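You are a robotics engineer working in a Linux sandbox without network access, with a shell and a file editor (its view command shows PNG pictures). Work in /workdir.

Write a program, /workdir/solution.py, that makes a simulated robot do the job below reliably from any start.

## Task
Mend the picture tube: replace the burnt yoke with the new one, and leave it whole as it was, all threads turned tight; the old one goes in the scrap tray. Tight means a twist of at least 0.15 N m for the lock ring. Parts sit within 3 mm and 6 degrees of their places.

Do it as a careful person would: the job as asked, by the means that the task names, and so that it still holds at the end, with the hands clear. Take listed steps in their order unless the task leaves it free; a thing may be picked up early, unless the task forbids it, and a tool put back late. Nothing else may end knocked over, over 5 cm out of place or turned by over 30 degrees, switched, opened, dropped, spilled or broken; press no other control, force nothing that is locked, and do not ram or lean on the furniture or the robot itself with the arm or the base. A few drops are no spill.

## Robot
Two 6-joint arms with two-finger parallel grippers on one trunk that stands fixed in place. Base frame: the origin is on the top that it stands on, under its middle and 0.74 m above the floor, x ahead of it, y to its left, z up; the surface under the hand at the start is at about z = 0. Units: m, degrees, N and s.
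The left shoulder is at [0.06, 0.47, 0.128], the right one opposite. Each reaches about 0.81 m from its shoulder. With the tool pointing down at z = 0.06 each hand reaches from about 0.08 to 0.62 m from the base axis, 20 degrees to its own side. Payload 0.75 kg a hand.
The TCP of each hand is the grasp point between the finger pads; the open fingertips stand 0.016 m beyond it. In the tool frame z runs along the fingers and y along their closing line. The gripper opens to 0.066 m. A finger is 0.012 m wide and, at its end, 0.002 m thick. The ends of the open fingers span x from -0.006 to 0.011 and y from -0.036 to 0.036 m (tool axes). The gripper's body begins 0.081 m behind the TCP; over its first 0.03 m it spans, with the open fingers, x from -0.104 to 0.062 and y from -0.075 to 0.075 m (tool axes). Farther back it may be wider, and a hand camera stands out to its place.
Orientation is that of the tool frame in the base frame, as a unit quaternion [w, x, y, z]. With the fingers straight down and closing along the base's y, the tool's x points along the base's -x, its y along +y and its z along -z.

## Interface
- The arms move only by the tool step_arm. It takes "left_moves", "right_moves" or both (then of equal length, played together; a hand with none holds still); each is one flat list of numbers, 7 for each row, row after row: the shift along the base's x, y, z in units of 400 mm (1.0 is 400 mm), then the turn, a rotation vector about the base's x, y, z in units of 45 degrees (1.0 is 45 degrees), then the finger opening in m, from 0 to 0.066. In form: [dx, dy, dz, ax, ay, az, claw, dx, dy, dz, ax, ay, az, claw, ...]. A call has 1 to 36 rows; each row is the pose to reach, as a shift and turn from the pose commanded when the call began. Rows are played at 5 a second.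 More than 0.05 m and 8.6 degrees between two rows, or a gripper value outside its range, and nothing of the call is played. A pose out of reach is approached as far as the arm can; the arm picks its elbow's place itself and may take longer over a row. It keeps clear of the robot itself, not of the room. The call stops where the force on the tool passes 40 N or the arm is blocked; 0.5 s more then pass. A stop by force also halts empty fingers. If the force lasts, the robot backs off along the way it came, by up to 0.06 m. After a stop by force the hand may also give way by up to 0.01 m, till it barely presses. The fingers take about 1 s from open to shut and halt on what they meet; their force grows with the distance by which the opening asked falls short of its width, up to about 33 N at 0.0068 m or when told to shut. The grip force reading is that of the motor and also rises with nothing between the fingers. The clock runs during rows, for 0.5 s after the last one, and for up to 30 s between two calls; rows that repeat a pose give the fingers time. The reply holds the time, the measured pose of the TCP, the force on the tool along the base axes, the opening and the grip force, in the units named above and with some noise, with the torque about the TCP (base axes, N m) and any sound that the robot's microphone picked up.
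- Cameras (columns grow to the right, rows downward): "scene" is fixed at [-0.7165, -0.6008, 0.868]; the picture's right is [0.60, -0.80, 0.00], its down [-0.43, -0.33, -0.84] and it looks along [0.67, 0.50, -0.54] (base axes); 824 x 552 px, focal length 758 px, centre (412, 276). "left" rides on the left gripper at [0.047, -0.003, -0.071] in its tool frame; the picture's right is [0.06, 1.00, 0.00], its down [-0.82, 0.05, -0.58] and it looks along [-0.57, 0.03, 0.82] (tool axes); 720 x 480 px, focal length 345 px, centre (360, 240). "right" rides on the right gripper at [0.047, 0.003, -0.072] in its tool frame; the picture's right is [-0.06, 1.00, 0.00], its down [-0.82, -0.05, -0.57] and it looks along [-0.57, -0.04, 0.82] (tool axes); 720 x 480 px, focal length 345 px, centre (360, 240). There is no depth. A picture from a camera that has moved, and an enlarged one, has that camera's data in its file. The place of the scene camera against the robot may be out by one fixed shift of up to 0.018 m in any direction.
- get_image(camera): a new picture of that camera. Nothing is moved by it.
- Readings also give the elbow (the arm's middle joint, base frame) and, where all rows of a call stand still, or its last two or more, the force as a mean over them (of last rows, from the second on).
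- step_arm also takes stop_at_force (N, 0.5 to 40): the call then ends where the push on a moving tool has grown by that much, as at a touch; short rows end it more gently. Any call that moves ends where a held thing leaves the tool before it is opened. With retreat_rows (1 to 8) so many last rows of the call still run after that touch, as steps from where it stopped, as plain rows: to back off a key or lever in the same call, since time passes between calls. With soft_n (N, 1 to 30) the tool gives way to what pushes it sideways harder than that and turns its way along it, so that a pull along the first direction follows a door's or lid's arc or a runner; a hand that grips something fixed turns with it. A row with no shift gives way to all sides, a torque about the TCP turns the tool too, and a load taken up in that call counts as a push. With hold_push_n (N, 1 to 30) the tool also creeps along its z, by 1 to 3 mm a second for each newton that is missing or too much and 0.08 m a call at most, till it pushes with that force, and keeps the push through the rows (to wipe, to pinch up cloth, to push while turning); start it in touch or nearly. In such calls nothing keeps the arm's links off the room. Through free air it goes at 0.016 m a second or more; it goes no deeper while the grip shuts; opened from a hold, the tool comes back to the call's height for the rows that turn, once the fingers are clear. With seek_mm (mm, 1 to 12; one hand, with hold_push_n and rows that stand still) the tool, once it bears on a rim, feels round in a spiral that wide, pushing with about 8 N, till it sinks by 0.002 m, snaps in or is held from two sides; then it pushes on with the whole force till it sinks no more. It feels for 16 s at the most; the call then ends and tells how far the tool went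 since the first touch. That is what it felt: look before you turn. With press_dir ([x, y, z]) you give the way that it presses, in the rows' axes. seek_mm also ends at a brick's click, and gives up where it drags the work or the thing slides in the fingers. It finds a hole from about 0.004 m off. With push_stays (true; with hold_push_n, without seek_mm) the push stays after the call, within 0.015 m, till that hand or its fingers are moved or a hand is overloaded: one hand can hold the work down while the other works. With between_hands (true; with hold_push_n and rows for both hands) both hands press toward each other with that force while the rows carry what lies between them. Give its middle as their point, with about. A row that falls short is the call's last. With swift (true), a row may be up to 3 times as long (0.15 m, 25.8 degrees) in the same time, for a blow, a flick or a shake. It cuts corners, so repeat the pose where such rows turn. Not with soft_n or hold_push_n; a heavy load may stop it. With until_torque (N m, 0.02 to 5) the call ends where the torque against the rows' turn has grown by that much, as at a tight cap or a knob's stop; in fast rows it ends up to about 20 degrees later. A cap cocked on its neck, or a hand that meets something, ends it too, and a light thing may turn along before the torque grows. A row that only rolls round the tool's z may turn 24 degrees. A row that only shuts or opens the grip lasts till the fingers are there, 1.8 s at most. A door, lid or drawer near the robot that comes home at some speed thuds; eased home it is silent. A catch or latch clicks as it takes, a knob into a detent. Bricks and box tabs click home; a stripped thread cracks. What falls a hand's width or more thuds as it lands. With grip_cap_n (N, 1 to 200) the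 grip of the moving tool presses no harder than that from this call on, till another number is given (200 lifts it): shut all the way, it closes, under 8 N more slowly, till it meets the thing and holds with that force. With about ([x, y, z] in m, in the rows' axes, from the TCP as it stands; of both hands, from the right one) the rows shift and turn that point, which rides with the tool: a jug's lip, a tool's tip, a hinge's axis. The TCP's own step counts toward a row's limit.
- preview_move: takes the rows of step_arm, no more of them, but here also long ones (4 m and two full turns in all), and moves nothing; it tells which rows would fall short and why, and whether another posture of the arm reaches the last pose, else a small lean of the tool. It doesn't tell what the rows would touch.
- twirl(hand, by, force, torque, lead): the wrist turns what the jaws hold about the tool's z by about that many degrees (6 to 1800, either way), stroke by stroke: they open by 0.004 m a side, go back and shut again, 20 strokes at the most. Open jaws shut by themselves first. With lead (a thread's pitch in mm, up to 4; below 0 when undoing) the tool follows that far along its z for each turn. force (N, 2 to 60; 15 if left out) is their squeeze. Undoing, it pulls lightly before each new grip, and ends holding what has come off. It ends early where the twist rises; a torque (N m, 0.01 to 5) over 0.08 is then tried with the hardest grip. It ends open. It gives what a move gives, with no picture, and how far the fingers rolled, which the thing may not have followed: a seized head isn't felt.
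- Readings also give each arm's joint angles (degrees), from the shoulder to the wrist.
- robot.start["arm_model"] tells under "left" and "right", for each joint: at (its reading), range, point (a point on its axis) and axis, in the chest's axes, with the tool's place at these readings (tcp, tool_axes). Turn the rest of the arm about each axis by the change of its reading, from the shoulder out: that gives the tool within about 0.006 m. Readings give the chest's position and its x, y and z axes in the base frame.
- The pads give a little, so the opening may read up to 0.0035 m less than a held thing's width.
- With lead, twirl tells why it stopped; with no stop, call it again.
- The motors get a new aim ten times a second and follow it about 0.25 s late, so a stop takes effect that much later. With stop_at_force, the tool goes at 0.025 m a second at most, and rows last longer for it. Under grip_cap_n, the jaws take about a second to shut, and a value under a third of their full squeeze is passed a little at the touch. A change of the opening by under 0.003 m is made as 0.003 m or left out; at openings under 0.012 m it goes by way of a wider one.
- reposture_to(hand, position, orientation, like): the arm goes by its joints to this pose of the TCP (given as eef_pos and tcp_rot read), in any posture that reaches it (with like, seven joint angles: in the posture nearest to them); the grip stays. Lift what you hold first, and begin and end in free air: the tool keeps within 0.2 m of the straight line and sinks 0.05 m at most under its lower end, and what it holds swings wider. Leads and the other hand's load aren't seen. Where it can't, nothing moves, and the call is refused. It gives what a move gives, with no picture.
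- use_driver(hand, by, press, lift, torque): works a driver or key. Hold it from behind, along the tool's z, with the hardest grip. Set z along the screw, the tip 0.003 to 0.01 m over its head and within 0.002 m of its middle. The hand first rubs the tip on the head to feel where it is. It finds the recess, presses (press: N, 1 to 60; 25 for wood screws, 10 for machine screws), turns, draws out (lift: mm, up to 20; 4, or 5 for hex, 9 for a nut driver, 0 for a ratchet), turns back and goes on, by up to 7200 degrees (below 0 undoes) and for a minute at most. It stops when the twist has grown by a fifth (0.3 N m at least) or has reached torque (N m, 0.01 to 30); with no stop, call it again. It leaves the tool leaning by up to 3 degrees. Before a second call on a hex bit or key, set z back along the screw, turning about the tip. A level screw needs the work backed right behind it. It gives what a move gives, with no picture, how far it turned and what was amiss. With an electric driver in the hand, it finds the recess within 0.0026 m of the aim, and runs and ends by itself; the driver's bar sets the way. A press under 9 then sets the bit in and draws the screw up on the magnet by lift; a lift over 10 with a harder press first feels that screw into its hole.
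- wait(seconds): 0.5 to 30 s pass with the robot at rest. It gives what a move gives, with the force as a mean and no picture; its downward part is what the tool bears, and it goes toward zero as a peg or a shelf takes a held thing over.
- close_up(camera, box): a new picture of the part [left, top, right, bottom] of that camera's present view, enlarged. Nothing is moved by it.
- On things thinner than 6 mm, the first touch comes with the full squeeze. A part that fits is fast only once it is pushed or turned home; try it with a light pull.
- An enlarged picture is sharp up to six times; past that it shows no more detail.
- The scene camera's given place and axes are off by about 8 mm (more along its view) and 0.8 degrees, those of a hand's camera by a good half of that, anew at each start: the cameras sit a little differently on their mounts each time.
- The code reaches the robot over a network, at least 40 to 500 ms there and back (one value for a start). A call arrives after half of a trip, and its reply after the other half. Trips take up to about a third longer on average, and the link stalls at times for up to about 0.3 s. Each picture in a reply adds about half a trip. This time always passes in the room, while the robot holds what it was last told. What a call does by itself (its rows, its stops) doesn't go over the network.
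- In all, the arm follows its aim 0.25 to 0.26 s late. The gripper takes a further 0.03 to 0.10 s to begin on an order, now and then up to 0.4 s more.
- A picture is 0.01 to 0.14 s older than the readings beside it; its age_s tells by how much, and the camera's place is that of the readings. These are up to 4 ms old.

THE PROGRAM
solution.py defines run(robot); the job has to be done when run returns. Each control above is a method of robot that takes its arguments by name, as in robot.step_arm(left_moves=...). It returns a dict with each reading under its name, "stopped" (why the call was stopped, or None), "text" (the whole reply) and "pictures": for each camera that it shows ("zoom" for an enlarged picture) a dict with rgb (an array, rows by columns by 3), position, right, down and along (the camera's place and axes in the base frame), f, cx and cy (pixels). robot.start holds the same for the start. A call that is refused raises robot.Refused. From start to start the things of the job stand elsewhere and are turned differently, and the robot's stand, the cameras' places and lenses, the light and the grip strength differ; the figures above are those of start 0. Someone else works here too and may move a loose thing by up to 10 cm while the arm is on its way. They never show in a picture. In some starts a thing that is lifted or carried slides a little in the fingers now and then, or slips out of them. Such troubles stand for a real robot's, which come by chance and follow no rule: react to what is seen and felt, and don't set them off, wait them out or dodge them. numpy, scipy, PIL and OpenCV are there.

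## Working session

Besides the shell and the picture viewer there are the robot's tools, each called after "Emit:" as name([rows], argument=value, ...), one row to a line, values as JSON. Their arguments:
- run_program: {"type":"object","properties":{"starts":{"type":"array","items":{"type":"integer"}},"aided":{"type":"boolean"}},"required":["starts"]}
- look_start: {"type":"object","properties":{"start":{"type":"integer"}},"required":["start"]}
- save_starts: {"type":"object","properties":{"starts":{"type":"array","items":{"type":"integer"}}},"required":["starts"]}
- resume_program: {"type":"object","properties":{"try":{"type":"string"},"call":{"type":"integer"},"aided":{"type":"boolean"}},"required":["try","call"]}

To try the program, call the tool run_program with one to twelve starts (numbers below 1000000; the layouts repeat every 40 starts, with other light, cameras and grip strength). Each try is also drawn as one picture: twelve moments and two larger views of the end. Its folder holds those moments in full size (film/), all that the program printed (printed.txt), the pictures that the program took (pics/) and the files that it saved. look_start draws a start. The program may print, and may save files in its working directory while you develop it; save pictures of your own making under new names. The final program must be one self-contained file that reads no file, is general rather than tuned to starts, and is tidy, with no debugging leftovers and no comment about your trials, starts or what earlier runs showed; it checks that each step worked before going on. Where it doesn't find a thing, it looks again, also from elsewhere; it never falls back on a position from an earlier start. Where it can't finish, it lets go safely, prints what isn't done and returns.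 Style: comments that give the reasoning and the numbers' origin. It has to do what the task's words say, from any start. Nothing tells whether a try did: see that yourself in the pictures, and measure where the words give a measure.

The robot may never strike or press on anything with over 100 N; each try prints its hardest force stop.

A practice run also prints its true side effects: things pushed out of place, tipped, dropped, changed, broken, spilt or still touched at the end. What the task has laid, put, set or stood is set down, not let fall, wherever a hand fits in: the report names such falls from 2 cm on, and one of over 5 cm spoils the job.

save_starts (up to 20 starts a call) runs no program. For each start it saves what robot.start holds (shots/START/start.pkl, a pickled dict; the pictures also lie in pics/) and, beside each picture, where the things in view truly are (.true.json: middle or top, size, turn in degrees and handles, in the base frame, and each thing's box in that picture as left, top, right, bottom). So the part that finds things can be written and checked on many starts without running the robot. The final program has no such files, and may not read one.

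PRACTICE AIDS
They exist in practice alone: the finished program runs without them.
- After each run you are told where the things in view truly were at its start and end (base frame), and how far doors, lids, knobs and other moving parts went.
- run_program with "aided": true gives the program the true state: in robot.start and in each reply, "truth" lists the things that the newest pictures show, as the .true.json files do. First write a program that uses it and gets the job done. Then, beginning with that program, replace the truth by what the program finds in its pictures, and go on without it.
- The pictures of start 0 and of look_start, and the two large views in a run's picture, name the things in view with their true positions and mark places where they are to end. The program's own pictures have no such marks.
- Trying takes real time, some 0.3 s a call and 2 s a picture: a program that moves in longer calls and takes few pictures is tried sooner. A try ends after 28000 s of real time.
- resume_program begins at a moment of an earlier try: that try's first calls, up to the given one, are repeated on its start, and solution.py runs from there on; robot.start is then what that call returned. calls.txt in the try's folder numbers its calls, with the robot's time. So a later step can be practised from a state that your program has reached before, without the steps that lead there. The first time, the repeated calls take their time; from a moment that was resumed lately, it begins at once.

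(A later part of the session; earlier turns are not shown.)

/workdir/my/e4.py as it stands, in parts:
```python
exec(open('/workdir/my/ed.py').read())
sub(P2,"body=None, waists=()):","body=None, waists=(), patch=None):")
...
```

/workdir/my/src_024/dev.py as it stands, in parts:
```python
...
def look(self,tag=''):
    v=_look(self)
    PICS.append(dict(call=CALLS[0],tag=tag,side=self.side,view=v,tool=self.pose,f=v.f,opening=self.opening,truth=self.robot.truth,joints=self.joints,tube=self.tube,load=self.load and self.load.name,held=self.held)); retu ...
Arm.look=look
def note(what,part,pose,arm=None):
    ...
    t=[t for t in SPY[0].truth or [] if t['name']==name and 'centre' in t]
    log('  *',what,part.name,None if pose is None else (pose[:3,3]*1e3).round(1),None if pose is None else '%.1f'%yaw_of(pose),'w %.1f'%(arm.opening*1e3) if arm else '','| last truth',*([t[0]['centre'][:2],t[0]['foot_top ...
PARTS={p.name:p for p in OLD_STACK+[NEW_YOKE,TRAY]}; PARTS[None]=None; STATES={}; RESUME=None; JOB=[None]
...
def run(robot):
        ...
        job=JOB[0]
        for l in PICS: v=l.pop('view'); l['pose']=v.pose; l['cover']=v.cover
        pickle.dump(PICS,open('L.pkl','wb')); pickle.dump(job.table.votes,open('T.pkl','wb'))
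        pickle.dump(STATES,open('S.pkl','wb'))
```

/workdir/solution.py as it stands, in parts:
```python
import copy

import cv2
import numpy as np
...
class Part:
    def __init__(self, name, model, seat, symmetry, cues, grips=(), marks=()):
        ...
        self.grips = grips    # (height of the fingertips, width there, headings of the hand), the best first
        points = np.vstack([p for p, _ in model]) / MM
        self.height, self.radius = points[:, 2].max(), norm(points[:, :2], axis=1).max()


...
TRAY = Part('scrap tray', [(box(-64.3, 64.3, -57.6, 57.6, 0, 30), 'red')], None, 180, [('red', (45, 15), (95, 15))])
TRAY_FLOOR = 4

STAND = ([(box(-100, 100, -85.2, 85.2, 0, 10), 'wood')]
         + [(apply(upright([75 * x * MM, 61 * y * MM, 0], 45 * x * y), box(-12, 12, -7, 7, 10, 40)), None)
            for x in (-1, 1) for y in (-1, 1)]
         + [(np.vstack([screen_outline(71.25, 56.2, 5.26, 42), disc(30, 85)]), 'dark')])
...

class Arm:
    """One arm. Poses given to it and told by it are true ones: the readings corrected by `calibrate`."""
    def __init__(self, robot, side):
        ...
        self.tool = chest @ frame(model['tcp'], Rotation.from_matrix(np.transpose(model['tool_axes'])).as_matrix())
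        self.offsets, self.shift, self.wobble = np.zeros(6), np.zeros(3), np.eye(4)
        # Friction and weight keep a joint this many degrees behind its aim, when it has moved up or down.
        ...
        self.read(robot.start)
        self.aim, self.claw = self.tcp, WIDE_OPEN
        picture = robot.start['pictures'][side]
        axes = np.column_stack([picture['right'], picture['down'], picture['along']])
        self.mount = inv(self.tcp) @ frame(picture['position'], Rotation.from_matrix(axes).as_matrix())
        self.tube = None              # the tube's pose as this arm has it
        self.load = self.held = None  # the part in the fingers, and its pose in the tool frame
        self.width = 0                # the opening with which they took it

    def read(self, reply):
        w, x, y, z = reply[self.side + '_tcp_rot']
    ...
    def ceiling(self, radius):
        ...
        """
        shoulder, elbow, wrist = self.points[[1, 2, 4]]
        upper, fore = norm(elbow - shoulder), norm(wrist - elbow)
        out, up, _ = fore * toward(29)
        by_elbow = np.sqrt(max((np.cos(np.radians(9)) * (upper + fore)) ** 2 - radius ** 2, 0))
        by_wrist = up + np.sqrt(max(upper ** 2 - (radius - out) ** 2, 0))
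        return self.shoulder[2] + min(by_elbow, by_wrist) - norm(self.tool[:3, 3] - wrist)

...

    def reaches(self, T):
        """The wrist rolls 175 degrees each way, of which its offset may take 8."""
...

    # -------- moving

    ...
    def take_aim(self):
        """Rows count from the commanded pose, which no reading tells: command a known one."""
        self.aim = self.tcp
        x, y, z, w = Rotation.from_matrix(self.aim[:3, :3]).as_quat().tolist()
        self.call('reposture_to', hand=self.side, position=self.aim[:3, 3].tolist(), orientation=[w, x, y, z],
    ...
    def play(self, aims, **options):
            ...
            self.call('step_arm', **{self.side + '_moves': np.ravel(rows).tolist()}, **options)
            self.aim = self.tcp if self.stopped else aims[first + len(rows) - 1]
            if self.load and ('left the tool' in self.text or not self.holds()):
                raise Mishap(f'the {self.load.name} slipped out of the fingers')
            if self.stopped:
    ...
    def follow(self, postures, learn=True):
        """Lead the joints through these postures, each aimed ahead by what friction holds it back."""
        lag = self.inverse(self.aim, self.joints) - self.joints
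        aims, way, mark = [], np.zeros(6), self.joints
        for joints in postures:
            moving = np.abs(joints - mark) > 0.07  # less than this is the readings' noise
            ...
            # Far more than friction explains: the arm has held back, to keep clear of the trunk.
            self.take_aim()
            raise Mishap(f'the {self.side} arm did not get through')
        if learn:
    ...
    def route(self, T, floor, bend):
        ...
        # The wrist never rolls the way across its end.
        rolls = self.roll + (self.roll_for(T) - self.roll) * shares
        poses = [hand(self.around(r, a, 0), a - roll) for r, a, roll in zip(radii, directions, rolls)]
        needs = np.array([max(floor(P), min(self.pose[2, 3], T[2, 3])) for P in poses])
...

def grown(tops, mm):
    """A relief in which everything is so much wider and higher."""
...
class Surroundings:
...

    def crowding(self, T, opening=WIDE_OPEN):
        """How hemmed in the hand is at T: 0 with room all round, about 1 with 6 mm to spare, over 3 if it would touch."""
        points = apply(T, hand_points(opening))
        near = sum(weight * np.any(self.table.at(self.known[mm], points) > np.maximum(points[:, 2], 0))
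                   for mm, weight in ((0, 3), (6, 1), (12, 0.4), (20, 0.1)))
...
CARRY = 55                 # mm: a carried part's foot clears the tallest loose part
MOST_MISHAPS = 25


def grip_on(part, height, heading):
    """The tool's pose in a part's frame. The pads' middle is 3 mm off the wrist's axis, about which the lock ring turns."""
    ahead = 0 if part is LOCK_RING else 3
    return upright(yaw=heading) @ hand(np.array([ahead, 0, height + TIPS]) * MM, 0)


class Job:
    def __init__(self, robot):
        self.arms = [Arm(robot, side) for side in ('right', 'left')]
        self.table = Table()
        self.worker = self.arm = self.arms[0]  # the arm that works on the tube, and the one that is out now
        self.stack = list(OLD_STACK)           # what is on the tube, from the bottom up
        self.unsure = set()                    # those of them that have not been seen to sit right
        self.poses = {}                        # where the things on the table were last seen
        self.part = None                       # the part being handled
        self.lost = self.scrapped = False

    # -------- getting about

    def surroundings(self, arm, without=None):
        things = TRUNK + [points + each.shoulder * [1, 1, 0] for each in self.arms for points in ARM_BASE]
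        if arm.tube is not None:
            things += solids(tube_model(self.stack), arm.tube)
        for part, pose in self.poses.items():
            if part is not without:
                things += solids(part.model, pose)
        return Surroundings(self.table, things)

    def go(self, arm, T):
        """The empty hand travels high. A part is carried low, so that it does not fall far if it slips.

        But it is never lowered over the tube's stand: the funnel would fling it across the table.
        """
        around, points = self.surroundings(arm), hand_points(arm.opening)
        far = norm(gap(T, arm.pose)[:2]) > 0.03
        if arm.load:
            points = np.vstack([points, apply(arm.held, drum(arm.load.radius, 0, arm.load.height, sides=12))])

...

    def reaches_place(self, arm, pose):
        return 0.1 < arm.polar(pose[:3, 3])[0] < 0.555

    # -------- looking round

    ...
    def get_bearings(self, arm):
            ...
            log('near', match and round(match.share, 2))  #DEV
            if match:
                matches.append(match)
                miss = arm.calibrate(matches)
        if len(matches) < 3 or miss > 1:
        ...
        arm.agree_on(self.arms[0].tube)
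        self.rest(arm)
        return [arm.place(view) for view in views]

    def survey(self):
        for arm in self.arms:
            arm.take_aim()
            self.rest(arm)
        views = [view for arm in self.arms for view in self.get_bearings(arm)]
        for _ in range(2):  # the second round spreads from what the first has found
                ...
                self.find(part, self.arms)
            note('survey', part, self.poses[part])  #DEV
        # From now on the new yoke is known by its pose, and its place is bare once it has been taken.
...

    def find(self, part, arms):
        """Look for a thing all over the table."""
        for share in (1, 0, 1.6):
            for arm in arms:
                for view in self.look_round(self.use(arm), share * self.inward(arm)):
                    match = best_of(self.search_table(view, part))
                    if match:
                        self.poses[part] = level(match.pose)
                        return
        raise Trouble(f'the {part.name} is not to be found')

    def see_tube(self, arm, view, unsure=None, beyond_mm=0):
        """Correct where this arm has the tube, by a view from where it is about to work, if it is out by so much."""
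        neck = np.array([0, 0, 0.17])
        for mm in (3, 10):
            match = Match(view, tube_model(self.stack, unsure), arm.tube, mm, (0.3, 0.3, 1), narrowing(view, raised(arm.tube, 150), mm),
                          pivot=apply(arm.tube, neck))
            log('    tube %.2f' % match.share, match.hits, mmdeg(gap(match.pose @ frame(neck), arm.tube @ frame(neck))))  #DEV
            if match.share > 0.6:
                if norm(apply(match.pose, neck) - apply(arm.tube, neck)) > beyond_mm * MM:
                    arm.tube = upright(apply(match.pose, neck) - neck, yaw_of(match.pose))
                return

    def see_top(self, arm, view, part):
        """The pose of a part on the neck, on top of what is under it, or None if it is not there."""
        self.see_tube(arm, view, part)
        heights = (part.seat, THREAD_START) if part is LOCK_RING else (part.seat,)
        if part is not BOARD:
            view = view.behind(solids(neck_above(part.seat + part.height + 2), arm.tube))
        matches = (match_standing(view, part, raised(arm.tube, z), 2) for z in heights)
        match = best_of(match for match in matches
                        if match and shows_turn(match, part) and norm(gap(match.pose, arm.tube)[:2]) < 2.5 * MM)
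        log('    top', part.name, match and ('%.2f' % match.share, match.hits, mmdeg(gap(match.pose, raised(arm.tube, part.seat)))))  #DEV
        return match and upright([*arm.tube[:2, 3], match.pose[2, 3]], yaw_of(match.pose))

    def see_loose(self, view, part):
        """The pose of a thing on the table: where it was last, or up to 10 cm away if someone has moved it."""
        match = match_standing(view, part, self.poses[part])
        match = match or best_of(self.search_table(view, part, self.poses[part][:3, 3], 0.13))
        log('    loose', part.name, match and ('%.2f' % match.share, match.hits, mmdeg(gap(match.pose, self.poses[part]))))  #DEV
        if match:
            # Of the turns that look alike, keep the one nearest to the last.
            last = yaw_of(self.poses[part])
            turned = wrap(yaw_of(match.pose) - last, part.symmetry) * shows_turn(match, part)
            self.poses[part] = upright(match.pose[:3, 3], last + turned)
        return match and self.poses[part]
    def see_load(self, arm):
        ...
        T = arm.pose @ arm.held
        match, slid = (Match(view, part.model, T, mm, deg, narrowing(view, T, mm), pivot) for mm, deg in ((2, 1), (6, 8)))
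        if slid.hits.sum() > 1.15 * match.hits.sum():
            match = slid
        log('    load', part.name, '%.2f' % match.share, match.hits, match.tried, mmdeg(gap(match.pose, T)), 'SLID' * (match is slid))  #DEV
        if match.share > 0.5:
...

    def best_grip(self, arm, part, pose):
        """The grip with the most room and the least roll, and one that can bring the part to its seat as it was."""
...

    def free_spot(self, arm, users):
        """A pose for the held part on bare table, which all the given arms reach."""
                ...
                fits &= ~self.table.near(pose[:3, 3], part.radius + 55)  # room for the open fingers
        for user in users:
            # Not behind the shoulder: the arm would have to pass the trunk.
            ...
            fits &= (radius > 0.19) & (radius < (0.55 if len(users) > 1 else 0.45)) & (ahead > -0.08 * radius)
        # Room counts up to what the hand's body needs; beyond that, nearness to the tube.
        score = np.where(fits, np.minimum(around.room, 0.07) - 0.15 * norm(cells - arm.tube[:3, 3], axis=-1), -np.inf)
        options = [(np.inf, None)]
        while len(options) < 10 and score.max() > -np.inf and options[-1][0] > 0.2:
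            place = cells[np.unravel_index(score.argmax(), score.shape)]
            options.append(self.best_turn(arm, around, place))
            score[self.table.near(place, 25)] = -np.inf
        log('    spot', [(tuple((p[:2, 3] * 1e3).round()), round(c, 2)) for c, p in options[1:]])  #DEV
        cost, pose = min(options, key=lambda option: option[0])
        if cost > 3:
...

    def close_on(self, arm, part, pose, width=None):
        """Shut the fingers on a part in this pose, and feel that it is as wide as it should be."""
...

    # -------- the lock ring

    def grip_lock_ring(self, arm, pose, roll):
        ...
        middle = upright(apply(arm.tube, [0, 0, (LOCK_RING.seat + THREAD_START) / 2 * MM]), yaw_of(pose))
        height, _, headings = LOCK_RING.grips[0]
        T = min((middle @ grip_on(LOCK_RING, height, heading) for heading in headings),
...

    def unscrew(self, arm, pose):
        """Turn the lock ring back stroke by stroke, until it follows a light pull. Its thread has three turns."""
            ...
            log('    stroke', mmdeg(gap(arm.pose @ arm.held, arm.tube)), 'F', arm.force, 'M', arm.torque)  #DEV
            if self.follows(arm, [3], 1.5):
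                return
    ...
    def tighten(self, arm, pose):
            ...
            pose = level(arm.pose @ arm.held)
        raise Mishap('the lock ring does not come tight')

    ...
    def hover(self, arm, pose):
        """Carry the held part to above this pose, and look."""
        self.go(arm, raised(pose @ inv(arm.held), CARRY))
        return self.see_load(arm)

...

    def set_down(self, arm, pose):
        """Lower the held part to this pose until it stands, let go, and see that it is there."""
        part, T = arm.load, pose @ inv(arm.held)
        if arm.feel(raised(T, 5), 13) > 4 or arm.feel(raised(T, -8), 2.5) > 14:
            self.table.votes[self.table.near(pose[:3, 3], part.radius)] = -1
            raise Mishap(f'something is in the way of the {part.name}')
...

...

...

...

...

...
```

View /workdir/my/a.png

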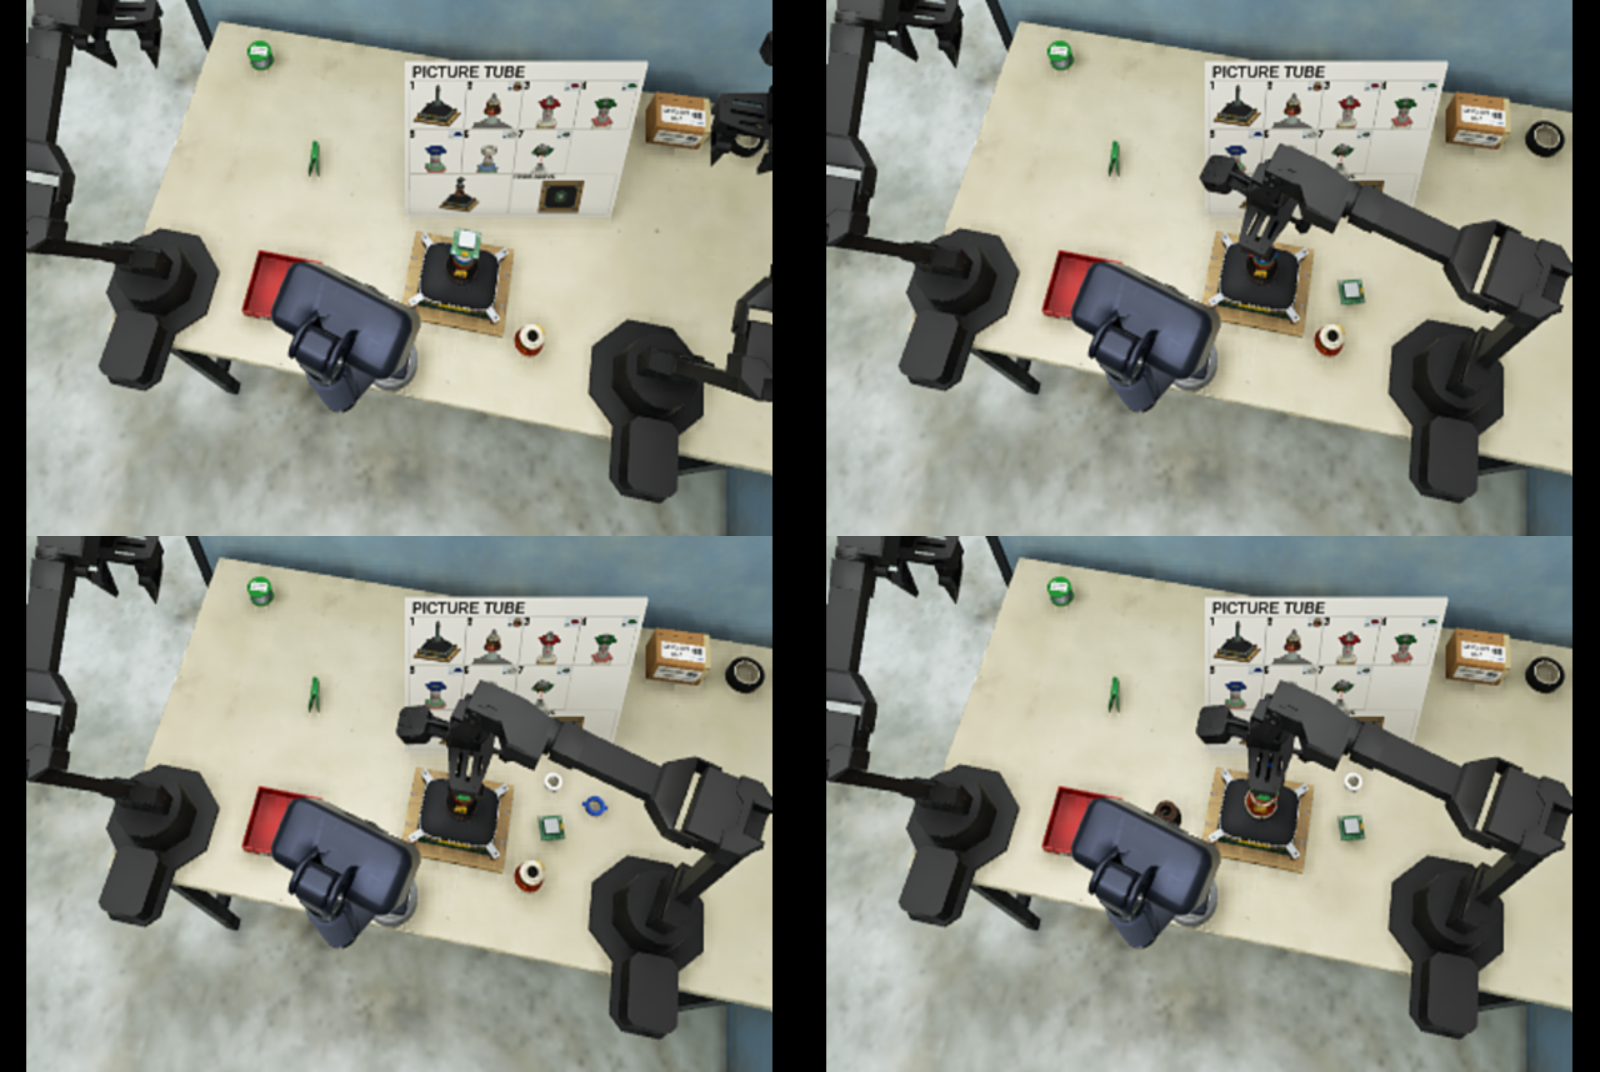

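```bash
cd /workdir; cat > my/e5.py <<'E'
exec(open('/workdir/my/ed.py').read())
# ---- parts
sub(P2,"""        self.points = np.vstack([p for p, _ in model])
        self.height, self.radius = self.points[:, 2].max() / MM, norm(self.points[:, :2], axis=1).max() / MM
""","""        points = np.vstack([p for p, _ in model]) / MM
        self.height, self.radius = points[:, 2].max(), norm(points[:, :2], axis=1).max()
""")
between(P2,"def resting(part, T):","REVERSIBLE = [",'''def lowest(part, T):
    return np.vstack(solids(part.body, T))[:, 2].min()


def resting(part, T):
    """A part turned as in pose T, with its middle over the origin and its lowest point at z = 0."""
    return frame([*-apply(T, part.middle)[:2], -lowest(part, T)]) @ T


def turned_over(part, T):
    return T @ about(part.middle, turn([180, 0, 0]))


''')
sub(P2,"TRAY_FLOOR = 4\n","""TRAY_FLOOR = 4
TRAY_SHELL = ([box(-64.3, 64.3, -57.6, 57.6, 0, TRAY_FLOOR)]
              + [box(60 * side, 64.3 * side, -57.6, 57.6, 0, 30) for side in (-1, 1)]
              + [box(-64.3, 64.3, 53 * side, 57.6 * side, 0, 30) for side in (-1, 1)])
""")
# ---- vision
between(P3,"    place = max(likely_places(first","    ranked = sorted",'''    places = [p for cues in (part.patch, part.cues) for _, p in likely_places(first, cues, place[2], place, 0.04)[:1]] or [place]
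    places = places if norm(places[0] - places[-1]) > 0.012 else places[:1]
    tilts = range(0, 91 if part in REVERSIBLE else 181, 15)
    poses = [upright(p, yaw) @ resting(part, frame(R=turn([tilt, 0, 0]))) for p in places for tilt in tilts for yaw in ANY_HEADING]
''')
sub(P3,"min(one.share, two.share) > 0.6 and","min(one.share, two.share) > 0.55 and")
# ---- arm
sub(P4,'''class Arm:''','''def leaning(deg):
    """The tool pointing down, but leaning about the fingers' closing line. Above 0 its camera's side is the lower."""
    return DOWN @ frame(R=turn([0, -deg, 0]))


def lean_of(T):
    return tilt_of(T @ DOWN)


def drawn_back(T, mm):
    return T @ frame([0, 0, -mm * MM])


class Arm:''')
sub(P4,"        self.offsets, self.shift, self.wobble = np.zeros(6)","        self.lengths = norm(np.diff([*self.points[[1, 2, 4]], self.tool[:3, 3]], axis=0), axis=1)  # upper arm, forearm, hand\n        self.offsets, self.shift, self.wobble = np.zeros(6)")
sub(P4,"        self.aim, self.claw = self.tcp, WIDE_OPEN\n","        self.aim, self.aim_known, self.claw = self.tcp, False, WIDE_OPEN  # what was last commanded\n")
sub(P4,"self.load = self.held = None  # the part","self.load, self.held = None, DOWN  # the part")
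sub(P4,"self.tube = None              # the tube's","self.tube = None                   # the tube's")
sub(P4,"self.width = 0                # the opening","self.width = 0                     # the opening")
sub(P4,"""        shoulder, elbow, wrist = self.points[[1, 2, 4]]
        upper, fore = norm(elbow - shoulder), norm(wrist - elbow)
""","        upper, fore, tool = self.lengths\n")
sub(P4," - norm(self.tool[:3, 3] - wrist)"," - tool")
between(P4,"    def reaches(self, T):","    # -------- moving",'''    def elbow_and_wrist(self, T):
        upper, fore, tool = self.lengths
        wrist = apply(T, [0, 0, -tool])
        way, span = wrist - self.shoulder, norm(wrist - self.shoulder)
        along = (upper ** 2 - fore ** 2 + span ** 2) / (2 * span)
        across = np.cross(way, toward(self.polar(wrist)[1] + 90)) * np.sqrt(max(upper ** 2 - along ** 2, 0))
        return self.shoulder + (way * along + across) / span, wrist

    def reaches(self, T):
        """Within the limits of `ceiling`, and without the wrist going straight or flipping over.

        The wrist rolls 175 degrees each way. Its offset may take 8 of these, and a sideways lean twice its own angle.
        """
        elbow, wrist = self.elbow_and_wrist(T)
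        forearm = (wrist - elbow) / norm(wrist - elbow)
        radius, direction = self.polar(wrist)
        return (radius > 0.1 and norm(wrist - self.shoulder) < 0.989 * self.lengths[:2].sum()
                and 25 < np.degrees(np.arccos(forearm @ T[:3, 2])) < 119.5
                and np.cross(forearm, T[:3, 2]) @ toward(direction + 90) > 0
                and abs(self.roll_for(T)) + 2 * max(lean_of(T) - 8, 0) < 166)

    def aloft(self, T):
        """The pose above T in which to travel."""
        return hand([*T[:2, 3], min(TRAVEL_Z, self.ceiling(self.polar(T[:3, 3])[0]))], heading_of(T))

''')
sub(P4,'''which no reading tells: command a known one."""
        self.aim = self.tcp
''','''which no reading tells, at the start or after a stop: command a known one."""
        self.aim, self.aim_known = self.tcp, True
''')
sub(P4,"            self.aim = self.tcp if self.stopped else aims[first + len(rows) - 1]\n","            self.aim = self.tcp if self.stopped else aims[first + len(rows) - 1]\n            self.aim_known &= not self.stopped\n")
sub(P4,'''holds it back."""
        lag = ''','''holds it back."""
        if not self.aim_known:
            self.take_aim()
        lag = ''')
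sub(P4,"            self.take_aim()\n            raise Mishap(f'the {self.side} arm did not","            self.aim_known = False\n            raise Mishap(f'the {self.side} arm did not")
sub(P4,"        rolls = self.roll + (self.roll_for(T) - self.roll) * shares\n","        rolls = np.linspace(self.roll + wrap(self.roll_for(self.pose) - self.roll), self.roll_for(T), len(shares))\n")
# ---- table
sub(P5,'''def grown(tops, mm):''','''def arm_points(arm, T):
    """Points under the open hand, the wrist and the forearm, with the tool at T."""
    elbow, wrist = arm.elbow_and_wrist(T)
    spine = np.vstack([np.linspace(apply(T, [0, 0, -0.15]), wrist, 2), np.linspace(wrist, elbow, 8)[1:6]])
    return np.vstack([apply(T, OPEN_HAND), np.reshape(spine[:, None] + disc(35, -40, 6), (-1, 3))])


def grown(tops, mm):''')
sub(P5,'''def arm_points(arm, T):''','''OPEN_HAND = hand_points(WIDE_OPEN)


def arm_points(arm, T):''')
between(P5,"    def crowding(self","        near = sum(",'''    def hides(self, eye, place):
        sight = np.linspace(eye, place + [0, 0, 0.02], 30)
        return np.any(self.table.at(self.known[0], sight) > sight[:, 2])

    def crowding(self, points):
        """How hemmed in these points are: 0 with room all round, about 1 with 6 mm to spare, over 3 if they would touch."""
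''')
E
python3 my/e5.py
cat > my/e6.py <<'E'
exec(open('/workdir/my/ed.py').read())
between(P6,"MOST_MISHAPS = 25","class Job:",'''MOST_MISHAPS = 25
# Leaning farther, the hand's bracket or its camera would come down to the table.
LEANS = (-38, -25, -12, 0, 12, 25, 35, 45)

# The tool's pose in the part's frame, the least and most opening (mm) to be expected, and whether the part
# can be fitted from this grip. The pads give, so the opening reads up to 3.5 mm less than the width.
Grip = namedtuple('Grip', 'pose least most plain')


def plain_grip(part, height, width, heading):
    """From straight above. The pads' middle is 3 mm off the wrist's axis, about which the lock ring turns."""
    ahead = 0 if part is LOCK_RING else 3
    return Grip(upright(yaw=heading) @ hand(np.array([ahead, 0, height + TIPS]) * MM, 0), width - 5, width + 3, True)


def leaning_grips(part, pose):
    """For a part that has tumbled or lies in a cramped place. The fingers close level, and the hand leans about that line."""
    height, width, headings = part.waists[-1 if tilt_of(pose) > 140 else 0]
    lines = np.array([pose[:3, :3] @ toward(heading + 90) for heading in headings])
    slopes = np.abs(lines[:, 2])
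    for x, y, _ in lines[slopes < slopes.min() + 0.1]:
        waist = upright(apply(pose, [0, 0, height * MM]), np.degrees(np.arctan2(-x, y)))
        for lean in LEANS:
            T = waist @ leaning(lean) @ frame(np.array([-3, 0, 7 - TIPS]) * MM)  # 7 mm up the pads
            above_ground = (apply(T, FINGER_TIP[:3] * np.array(MM))[:, 2].min() - lowest(part, pose)) / MM
            # A tab or the terminal block may come between the fingers as well.
            yield Grip(inv(pose) @ raised(T, max(0, 2.5 - above_ground)), width - 6, width + 14, False)


def stances(part, held):
    """The ways in which a part that is held so can be put down at the origin."""
    if lean_of(inv(held)) < 15:
        return [np.eye(4)]
    return [resting(part, leaning(lean) @ held) for lean in LEANS]


def is_upright(pose):
    return tilt_of(pose) < 0.1


''')
sub(P1,"import copy\n","import copy\nfrom collections import namedtuple\n")
between(P6,"        self.lost = self.scrapped = False","    def go(self",'''        self.attempt, self.failures = None, []  # the tool's pose for taking it or putting it down, and those that went wrong
        self.lost = self.scrapped = False
        self.wrong_way_up = False              # the lock ring on the neck has been felt to be upside down

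    # -------- getting about

    def loose_solids(self, without):
        return [apply(pose, points) for part, pose in self.poses.items() if part is not without
                for points in (TRAY_SHELL if part is TRAY else solids(part.model, np.eye(4)))]

    def surroundings(self, arm, without=None):
        things = TRUNK + [points + each.shoulder * [1, 1, 0] for each in self.arms for points in ARM_BASE]
        if arm.tube is not None:
            things += solids(tube_model(self.stack), arm.tube)
        return Surroundings(self.table, things + self.loose_solids(without))

''')
between(P6,"    def reaches_place(self","    # -------- looking round",'''    def overreach(self, arm, place):
        """By how much a place on the table is too far for the hand to point straight down there."""
        return max(0, arm.polar(place)[0] - 0.555)

''')
sub(P6,"""            arm.take_aim()
            self.rest(arm)
        views =""","""            self.rest(arm)
        views =""")
between(P6,"            if match:\n                self.poses[part] = level(match.pose)\n            else:","            note('survey'","            self.poses[part] = level(match.pose) if match else self.find(part, self.arms)\n")
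between(P6,"    def find(self, part, arms):","    def see_tube(self",'''    def find(self, part, arms):
        """Look for a thing all over the table, and return its pose."""
        studied = []
        for share in (1, 0, 1.6):
            for arm in arms:
                pose = self.pick_out(arm, part, self.look_round(self.use(arm), share * self.inward(arm)), studied)
                if pose is not None:
                    return pose
        raise Trouble(f'the {part.name} is not to be found')

    def pick_out(self, arm, part, views, studied):
        """A thing's pose, if these views show it standing on the table, or else a patch of its colour turns out to be it."""
        around, patches = self.surroundings(arm), []
        for view in views:
            view = view.behind(solids(tube_model(self.stack)[1:], arm.tube) + self.loose_solids(part))
            match = best_of(self.search_table(view, part))
            if match and match.share > 0.75 and self.table.at(around.known[0], match.pose[:3, 3]) == 0:
                return level(match.pose)
            if part is not TRAY:
                patches += likely_places(view, part.patch, 0.004, view.pose[:3, 3], 0.45)

        def promise(patch):
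            # Where the table was covered from the start, it is more likely something else, or a drawing.
            score, place = patch
            near = place + disc(20, 0, 12)
            return score - 0.6 * np.mean((self.table.at(self.table.votes, near) < 0) & (self.table.at(around.known[0], near) == 0))

        most = len(studied) + 3
        for score, place in sorted(patches, key=promise, reverse=True):
            if promise((score, place)) > 0.25 and len(studied) < most and all(norm(place - other) > 0.04 for other in studied):
                studied.append(place)
                log('    patch %.2f %.2f' % (score, promise((score, place))), (place * 1e3).round())  #DEV
                pose = self.study(part, place)
                if pose is not None:
                    return pose
        return None

    def study(self, part, place):
        """Look at a place closely from two sides. Returns the pose of the part if it is there, however it lies."""
        arm = self.use(min(self.arms, key=lambda arm: (self.overreach(arm, place), arm is not self.arm)))
        around, options, views = self.surroundings(arm), [], []
        for heading in range(0, 360, 30):
            for back in (0.02, 0.08, 0.14, 0.2):
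                T = hand(place - back * toward(heading) + [0, 0, 0.085], heading)
                T = at_height(T, max(T[2, 3], around.floor(T, OPEN_HAND)))
                eye = (T @ arm.mount)[:3, 3]
                if arm.reaches(T) and arm.polar(T[:3, 3])[0] > 0.19:
                    options.append((norm(eye - place) + 0.3 * around.hides(eye, place) + self.failures_near(T), heading, T))
        if len(options) < 2:
            return None
        first = min(options, key=lambda option: option[0])
        second = min(options, key=lambda option: option[0] - 0.003 * min(abs(wrap(option[1] - first[1])), 90))
        for _, _, self.attempt in (first, second):
            self.go(arm, self.attempt)
            views.append(arm.look().behind(solids(tube_model(self.stack)[1:], arm.tube) * bool(place[2] < 0.1)))
        self.attempt = None
        pose = search_lying(views, part, place)
        match = pose is not None and tilt_of(pose) < 20 and match_standing(views[1], part, level(pose), 4)
        return level(match.pose) if match and match.share > 0.75 else pose

''')
sub(P6,'''if someone has moved it."""
''','''if someone has moved it."""
        if not is_upright(self.poses[part]):
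            match = match_lying(view, part, self.poses[part], 12, 3)
            log('    lying', part.name, '%.2f' % match.share, match.hits, mmdeg(gap(match.pose, self.poses[part])))  #DEV
            if match.share < 0.5:
                return None
            self.poses[part] = match.pose
            return match.pose
''')
between(P6,"        match, slid = (Match(view, part.model","        log('    load'",'''        model = part.model if lean_of(inv(arm.held)) < 15 else facing(view, part, T)
        # The second fit allows for a slide of a few millimetres. It has to be clearly the better one.
        match, slid = (Match(view, model, T, mm, deg, narrowing(view, T, mm), pivot) for mm, deg in ((2, 1), (5, 5)))
        if slid.share > 0.7 and slid.hits.sum() > 1.15 * match.hits.sum():
            match = slid
''')
between(P6,"    def best_grip(self","    def free_spot(self",'''    def failures_near(self, T):
        return sum(norm(gap(T, failed) / [0.03, 0.03, 0.03, 25, 25, 25]) < 1 for failed in self.failures)

    def drawback(self, arm, around, T):
        """What speaks against working with the tool at T, to which it comes along the fingers or from above."""
        poses = T, drawn_back(T, CARRY), raised(T, CARRY)
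        if not all(arm.reaches(P) for P in poses):
            return np.inf
        # A leaning hand is placed less exactly. On the neck there is room all round.
        crowding = max(around.crowding(arm_points(arm, P)) for P in poses[:2]) if around else 0
        return crowding * (1 + lean_of(T) / 15) + self.failures_near(T)

    def best_grip(self, arm, part, pose):
        """The grip with the most room and the least roll, from which the part can be fitted, or else be stood up."""
        around = None if part in self.stack else self.surroundings(arm, without=part)

        def cost(grip):
            T = pose @ grip.pose
            if grip.plain:
                stuck = part not in (BURNT_YOKE, LOCK_RING) and abs(arm.roll_for(arm.tube @ grip.pose)) > 150
            else:
                stuck = 0.75 + min(map(tilt_of, stances(part, inv(grip.pose)))) / 120
            return self.drawback(arm, around, T) + 2 * stuck + abs(arm.roll_for(T)) / 1800

        options = [(cost(grip) + 0.7 * rank, grip) for rank, (height, width, headings) in enumerate(part.grips * is_upright(pose))
                   for grip in (plain_grip(part, height, width, heading) for heading in headings)]
        if around and all(cost > 1.5 for cost, _ in options):
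            options += [(cost(grip), grip) for grip in leaning_grips(part, pose)]
        least, grip = min(options, key=lambda option: option[0])
        log('    grip', part.name, 'cost %.2f' % least, 'w', grip.least, 'heading %.0f' % heading_of(pose @ grip.pose), *([] if grip.plain else ['LEAN %.0f' % np.degrees(np.arcsin(-(pose @ grip.pose)[2, 0])), 'tilt %.0f' % tilt_of(pose)]))  #DEV
        if least == np.inf:
            raise Trouble(f'the {part.name} is out of reach')
        return grip

    def best_turn(self, arm, around, place):
        """The pose in which to put the held part down at a place, as upright as may be, and what speaks against it."""
        ways = stances(arm.load, arm.held)
        least_tilt = min(map(tilt_of, ways))

        def cost(pose):
            T = pose @ inv(arm.held)
            # With the wrist 45 degrees off its middle, the grip from the opposite side is within its range too.
            # A hand leans best at a right angle to the arm.
            roll = abs(abs(arm.roll_for(T)) - 45 - lean_of(T))
            return self.drawback(arm, around, T) + (tilt_of(pose) - least_tilt) / 40 + roll / 1800

        pose = min((upright(place, yaw) @ way for way in ways for yaw in ANY_HEADING), key=cost)
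        return cost(pose), pose

''')
between(P6,"        for user in users:","        options = [(np.inf",'''        # Room counts up to what the hand's body needs; beyond that, nearness to the tube.
        score = np.minimum(around.room, 0.07 + 0.001 * lean_of(inv(arm.held))) - 0.15 * norm(cells - arm.tube[:3, 3], axis=-1)
        for user in users:
            # Not behind the shoulder: the arm would have to pass the trunk. Rather not close to it either.
            ahead, radius = cells[..., 0] - user.shoulder[0], norm(cells[..., :2] - user.shoulder[:2], axis=-1)
            fits &= (radius > 0.19) & (radius < (0.55 if len(users) > 1 else 0.45)) & (ahead > -0.08 * radius)
            score -= 0.4 * np.maximum(0.26 - radius, 0)
        score[~fits] = -np.inf
''')
between(P6,"    def close_on(self","    # -------- the lock ring",'''    def close_on(self, arm, part, pose, grip):
        """Shut the fingers on a part in this pose, and feel that it is as wide as it should be."""
        arm.grip(0)
        if arm.opening / MM > grip.least + 6:
            arm.pause()  # the gripper is sometimes late
        if not grip.least < arm.opening / MM < grip.most:
            log('    width', arm.opening, grip.least)  #DEV
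            raise Mishap(f'the fingers missed the {part.name}')
        arm.load, arm.held, arm.width = part, inv(arm.pose) @ pose, arm.opening
        arm.held[1, 3] = 0  # the fingers centre it between them
        self.attempt = None
        note('gripped', part, pose, arm)  #DEV

    def take_from_tube(self, arm, part):
        pose = raised(arm.tube, part.seat)
        pose = self.inspect(arm, part, heading_of(pose @ self.best_grip(arm, part, pose).pose))
        if pose is None:
            raise Mishap(f'the {part.name} is not to be seen on the neck')
        self.unsure.add(part)
        if part is LOCK_RING:
            self.unscrew(arm, pose)
        else:
            grip = self.best_grip(arm, part, pose)
            self.attempt = T = pose @ grip.pose
            self.go(arm, at_height(T, arm.pose[2, 3]))
            arm.line(T)
            arm.settle(T)
            self.close_on(arm, part, pose, grip)
        if part is BOARD and not self.follows(arm, 38):
            raise Mishap('the neck board does not come off')
        if arm.feel(raised(arm.pose, ABOVE_NECK + 4 - self.height_of_load(arm)), 12) > 4:
            raise Mishap(f'the {part.name} sticks on the neck')
        self.stack.remove(part)
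        if part is LOCK_RING and self.wrong_way_up:
            arm.held, self.wrong_way_up = turned_over(part, arm.held), False

    def take_from_table(self, arm, part):
        """Pick up a loose part. Returns the grip."""
        def stays(within_mm):
            before = self.poses[part]
            if self.see_loose(arm.look(), part) is None:
                raise Mishap(f'the {part.name} is not where it was')
            moved = gap(self.poses[part], before)
            return norm(moved[:3]) < within_mm * MM and norm(moved[3:]) < 15

        def tool(back_mm=0):
            return drawn_back(self.poses[part] @ grip.pose, back_mm)

        for _ in range(4):
            grip = self.best_grip(arm, part, self.poses[part])
            self.attempt = tool()
            self.go(arm, tool(CARRY))
            # Look from above, and again with the fingers round the part: it may be moved at any time.
            if stays(15):
                arm.settle(tool(CARRY - 5), 3)
                arm.line(tool())
                if stays(4):
                    arm.settle(tool())
                    self.close_on(arm, part, self.poses[part], grip)
                    del self.poses[part]
                    arm.line(raised(arm.pose, CARRY))
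                    return grip
                arm.line(drawn_back(arm.pose, 30))
        raise Mishap(f'the {part.name} does not stay put')

    def follows(self, arm, most_n):
        """Aim above the held part, higher each time (some 4 N a millimetre), until it comes along or the pull is so hard."""
        start = arm.pose
        for mm in range(3, 22, 3):
            arm.line(raised(start, mm), 3, learn=False)
            log('    pull', mm, mmdeg(gap(arm.pose, start)), 'F', arm.force, 'w %.1f' % (arm.opening * 1e3))  #DEV
            if arm.pose[2, 3] - start[2, 3] > 2.5 * MM:
                return True
            if -arm.force[2] > most_n:
                break
        return False

''')
between(P6,"        height, _, headings = LOCK_RING.grips[0]","    def unscrew(self",'''        height, width, headings = LOCK_RING.grips[0]
        grip = min((plain_grip(LOCK_RING, height, width, heading) for heading in headings),
                   key=lambda grip: abs(arm.roll_for(middle @ grip.pose) - roll))
        T = middle @ grip.pose
        arm.grip(0.05)
        arm.spin(arm.roll - arm.roll_for(T))
        arm.line(T)
        arm.settle(T)
        self.close_on(arm, LOCK_RING, middle, grip)

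''')
sub(P6,"if self.follows(arm, [3], 1.5):","if self.follows(arm, 7):")
sub(P6,"        raise Mishap('the lock ring does not come tight')","""        # It has spun on the rings without taking the thread, and may have dragged them round.
        self.unsure.update(RINGS)
        self.wrong_way_up = True
        raise Mishap('the lock ring does not come tight')""")
between(P6,"    def set_down(self","    def in_tray(self",'''    def set_down(self, arm, pose):
        """Lower the held part to this pose until it bears on something, let go, and see that it is there."""
        part, T = arm.load, pose @ inv(arm.held)
        early = arm.feel(raised(T, 8), 12) > 4 or arm.feel(raised(T, -8), 3) > 18
        # If it has touched early at another place too, it is the part that has slid down in the fingers.
        arm.balked = early and not arm.balked
        if arm.balked:
            self.table.votes[self.table.near(pose[:3, 3], part.radius)] = -1
            raise Mishap(f'something is in the way of the {part.name}')
        self.poses[part] = level(arm.pose @ arm.held) if is_upright(pose) else arm.pose @ arm.held
        self.let_go(arm)
        self.attempt = None
        arm.line(drawn_back(arm.pose, 30))
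        # Out of a leaning hand it topples, and has to be looked at from above.
        self.lost = lean_of(T) > 15 or not is_upright(pose) or self.see_loose(arm.look(), part) is None
        note('set down', part, self.poses[part], arm)  #DEV

    def park(self, arm, users):
        pose = self.free_spot(arm, users)
        self.hover(arm, pose)
        self.set_down(arm, pose)

    def scrap(self, arm):
        for _ in range(3):
            tray = self.poses[TRAY]
            place = tray[:3, 3] * [1, 1, 0] + [0, 0, TRAY_FLOOR * MM]
            pose = self.best_turn(arm, self.surroundings(arm), place)[1]
            if self.see_loose(self.hover(arm, pose), TRAY) is None:
                self.park(arm, [arm])
                del self.poses[TRAY]
                self.poses[TRAY] = self.find(TRAY, self.arms)
                return
            if norm(gap(self.poses[TRAY], tray)[:2]) < 0.012:
                self.set_down(arm, pose)
                self.scrapped = self.in_tray(BURNT_YOKE)
                return
        raise Mishap('the scrap tray does not stay put')

''')
sub(P6,"""        self.go(arm, raised(pose @ inv(arm.held), CARRY))
""","""        self.attempt = pose @ inv(arm.held)
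        self.go(arm, raised(self.attempt, CARRY))
""")
sub(P4,"        self.width = 0                     # the opening with which they took it\n","        self.width = 0                     # the opening with which they took it\n        self.balked = False                # it has touched something on its way down to the table\n")
sub(P6,"        return part in self.poses and np.all(np.abs(apply(inv(self.poses[TRAY]), self.poses[part][:3, 3])[:2]) < 0.04)","        return part in self.poses and np.all(np.abs(apply(inv(self.poses[TRAY]) @ self.poses[part], part.middle)) < 0.04)")
sub(P6,"elif self.reaches_place(arm, self.poses[TRAY]):","elif not self.overreach(arm, self.poses[TRAY][:3, 3]):")
sub(P6,"if tilt_of(tool(0) @ DOWN) > 8:","if lean_of(tool(0)) > 8:")
sub(P6,"""            self.push_home(arm)
        self.let_go(arm)
""","""            self.push_home(arm)
        felt = self.height_of_load(arm)
        self.let_go(arm)
""")
sub(P6,"""        if part is LOCK_RING and pose is not None:
""","""        if part is LOCK_RING and pose is not None:
            # Upside down, after a fall, it looks the same, but sinks to its seat without taking the thread.
            log('    lock ring felt %.1f seen %.1f' % (felt, gap(pose, arm.tube)[2] / MM))  #DEV
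            self.wrong_way_up = felt + gap(pose, arm.tube)[2] / MM < THREAD_START + LOCK_RING.seat
            if self.wrong_way_up:
                raise Mishap('the lock ring is upside down')
""")
sub(P6,"""        if self.lost:
            self.track_down""","""        if self.lost:
            self.track_down""")
sub(P6,"and self.reaches_place(arm, self.poses[TRAY])), self.worker)","and not self.overreach(arm, self.poses[TRAY][:3, 3])), self.worker)")
between(P6,"            arm = min(self.arms, key=lambda arm: (not self.reaches_place","                self.fit(arm)",'''            arm = min(self.arms, key=lambda arm: (self.overreach(arm, self.poses[self.part][:3, 3]),
                                                  self.overreach(arm, goal[:3, 3]) > 0, arm is not self.worker))
            log('=== on', self.part.name, arm.side)  #DEV
            grip = self.take_from_table(self.use(arm), self.part)
            if grip.plain and arm is self.worker and self.part is not BURNT_YOKE:
''')
sub(P6,"        while self.undone():\n","        while self.undone() or self.lost:\n")
sub(P6,"        arm.line(arm.aloft(arm.pose))\n        arm.take_aim()\n","        arm.line(raised(arm.pose, 20))\n        arm.line(arm.aloft(arm.pose))\n")
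between(P6,"    def track_down(self","    def work(self",'''    def track_down(self, arm, part):
        """Find out where a part has got to: on the neck, near the hand, or elsewhere on the table."""
        log('=== track', part.name)  #DEV
        last, pose = self.poses.get(part, arm.pose @ arm.held), None
        near = last[:3, 3] * [1, 1, 0]
        if norm(near - arm.tube[:3, 3]) < 0.08 or part in self.stack:
            if part not in self.stack:
                self.stack.append(part)
            self.unsure.add(part)
            if self.inspect(arm, part, arm.polar(arm.tube[:3, 3])[1]) is None:
                self.stack.remove(part)
                pose = self.study(part, apply(arm.tube, [0, 0, 0.16]))  # it may hang askew on the pins
        self.poses.pop(part, None)
        if part not in self.stack:
            if pose is None:
                radius, direction = self.use(arm).polar(near)
                self.go(arm, arm.aloft(hand(arm.around(np.clip(radius - 0.08, 0.2, 0.45), direction, 0), direction)))
                pose = self.pick_out(arm, part, [arm.look()], [])
            if pose is None:
                pose = self.find(part, sorted(self.arms, key=lambda other: other is not arm))
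            # Only for the lock ring does it matter which side is up. That is taken to be as it last was.
            up = last[:3, 2] if part is LOCK_RING else [0, 0, 1]
            self.poses[part] = turned_over(part, pose) if part in REVERSIBLE and pose[:3, 2] @ up < 0 else pose
        if part is BURNT_YOKE:
            # Having dropped into the tray, it is still to be set down there, unless it lies too awkwardly to be taken.
            self.scrapped = self.in_tray(part) and (self.scrapped or not is_upright(self.poses[part]))
        note('tracked', part, self.poses.get(part), arm)  #DEV
        self.lost = False

''')
sub(P6,"""                mishaps, clear = mishaps + 1, False
""","""                mishaps, clear = mishaps + 1, False
                self.failures += [] if self.attempt is None else [self.attempt]
                self.attempt = None
""")
# ---- dev
D='/workdir/src/dev.py'
sub(D,"view=v,tool","pose=v.pose,cover=v.cover,tool")
sub(D,"        for l in PICS: v=l.pop('view'); l['pose']=v.pose; l['cover']=v.cover\n","")
sub(D,"'%.1f'%yaw_of(pose),","'%.1f'%yaw_of(pose)+' T%.0f'%tilt_of(pose)*(not is_upright(pose)),")
E
python3 my/e6.py; bash my/build.sh; python3 my/names.py solution.py; grep -n 'reaches_place\|grip_on\|YOKE_GRIPS' src/p*.py; cat my/i2.py; grep -h -A6 'over neck lock' runs/024_*/log.txt >/dev/null; for s in 2 9 13 14 17 22 36; do grep -v ' follow \|  feel [0-9]' runs/024_start$s/log.txt | grep -A6 'over neck lock' | grep -e 'feel ends' -e ' top ' | tr -s ' ' | cut -c1-90 | tail -2; done
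```

```text
unused local straight way
unused local search_lying tilts
unused local travel at
unused local search_table room
unused local note name
unused globals ['time', '_']
unused methods [] unused attrs {'__init__'}
exec(open('/workdir/my/nb.py').read())
PARTS={p.name:p for p in OLD_STACK+[NEW_YOKE,TRAY]}
def job_of(run):
    S=pickle.load(open(run+'/S.pkl','rb')); R=S[min(S)]
    job=Job.__new__(Job); job.arms=[arm_of(run,s) for s in('right','left')]; job.table=Table(); job.stack=list(OLD_STACK); job.unsure=set()
    job.worker=job.arms[R['worker']]; job.arm=job.arms[R['arm']]; job.poses={PARTS[n]:T for n,T in R['poses'].items()}
    if 'votes' in R: job.table.votes=R['votes']*1.
    else:
        job.table.votes=cv2.resize((R['bare']-R['covered'])*1.,(450,250),interpolation=cv2.INTER_NEAREST)
        job.table.votes[job.table.near(job.poses[NEW_YOKE][:3,3],48)]=1
        job.arms[1].agree_on(job.arms[0].tube)
    return job
PATHS=[]
def follow(self,postures,learn=True):
    PATHS.append(np.array([self.pose_at(j)[:3,3] for j in postures])); self.joints=postures[-1]
Arm.follow=follow
if __name__=='__main__':
  ims=[]
  for r in sys.argv[1:]:
    job=job_of(r); PATHS.clear(); t=time.time(); out=[]; carried=[]
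    for part in OLD_STACK[::-1]:
        arm=next((a for a in job.arms if part is BURNT_YOKE and job.reaches_neck(a) and job.reaches_place(a,job.poses[TRAY])),job.worker)
        pose=raised(arm.tube,part.seat); g=job.best_grip(arm,part,pose); arm.opening=.066
        job.go(arm,raised(arm.tube,196)@g); arm.load,arm.held,arm.opening=part,inv(g),part.grips[0][1]*MM; job.stack.remove(part)
        if part is BURNT_YOKE and job.reaches_place(arm,job.poses[TRAY]): spot=job.best_turn(arm,job.surroundings(arm,TRAY),job.poses[TRAY][:3,3])[1]
        else: spot=job.free_spot(arm,job.arms if part is BURNT_YOKE else [arm])
        c=job.surroundings(arm).crowding(spot@g)
        job.go(arm,raised(spot@g,CARRY)); P=PATHS[-1]; carried.append(P); foot=P[:,2]+arm.held[2,3]*0-g[2,3]
        out.append('%s c%.2f n%d hi%d top%.0f'%(part.name[:5],c,len(P),(foot>.11).sum(),foot.max()*1e3)); job.poses[part]=spot; arm.load=None
    print(r[4:],'%.1fs'%(time.time()-t),' | '.join(out))
    a=job.surroundings(job.worker); im=np.zeros((250,450,3),np.uint8); im[a.room>0]=(200,230,200); im[a.unknown>0]=(90,90,90); k=a.known[0]; im[k>0]=np.clip(np.c_[80+k[k>0]*900,k[k>0]*600,k[k>0]*0],0,255)
    im=cv2.resize(im,None,fx=3,fy=3,interpolation=cv2.INTER_NEAREST)
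    for P in carried:
        for p in P: cv2.circle(im,tuple(((p[1::-1]-job.table.origin[::-1])/CELL*3).astype(int).tolist()),2,(0,0,255) if p[2]<.15 else (255,0,255),-1)
    ims.append(im[::-1,::-1][130:700,200:1150])
  tile(ims,'my/a.png',2)
[426] feel ends 4.2 [-0.3 -0.1 0. -0.1 0.2] F [-0.1 -2.4 14. ]
[430] top lock ring ('0.98', array([59]), array([ 0.1, -0.3, 4.2, -0. , 0. , -0.2]))
[383] feel ends 4.1 [ 0.1 0.3 -0. -0.1 0.1] F [ 1.1 -1.5 17.5]
[387] top lock ring ('1.00', array([60]), array([-0.1, 0.3, 3.5, -0. , -0. , 0.5]))
[499] feel ends 3.3 [ 0.4 -0.1 -0.4 0.2 0.2] F [ 1. -1.4 20.1]
[503] top lock ring ('1.00', array([60]), array([-0.1, 0.4, 3.8, -0. , -0. , -0.1]))
[427] feel ends 5.3 [-0.6 0.8 -0.1 -0. 0. ] F [ 2.1 -0.2 15.1]
[431] top lock ring ('1.00', array([60]), array([ 0. , -0.1, 4.1, -0. , 0. , 1.7]))
[399] feel ends 4.6 [ 0.3 0.4 0.1 -0.1 -0.1] F [ 0.6 -0.7 16.1]
[403] top lock ring ('1.00', array([60]), array([-0.1, -1.1, 5.8, -0. , 0. , -0.7]))
[419] feel ends 4.5 [ 0.1 -0.7 0.4 0.1 -0.1] F [-0.4 1.3 10. ]
[423] top lock ring ('1.00', array([60]), array([-0.2, 0.2, 4.1, 0. , 0. , -1.1]))
[766] feel ends 3.8 [-0. -0.4 0.3 0. -0.2] F [-1.3 -0.4 13.6]
[770] top lock ring ('0.98', array([59]), array([-0.2, 0. , 3.8, 0. , -0. , -0.2]))
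```

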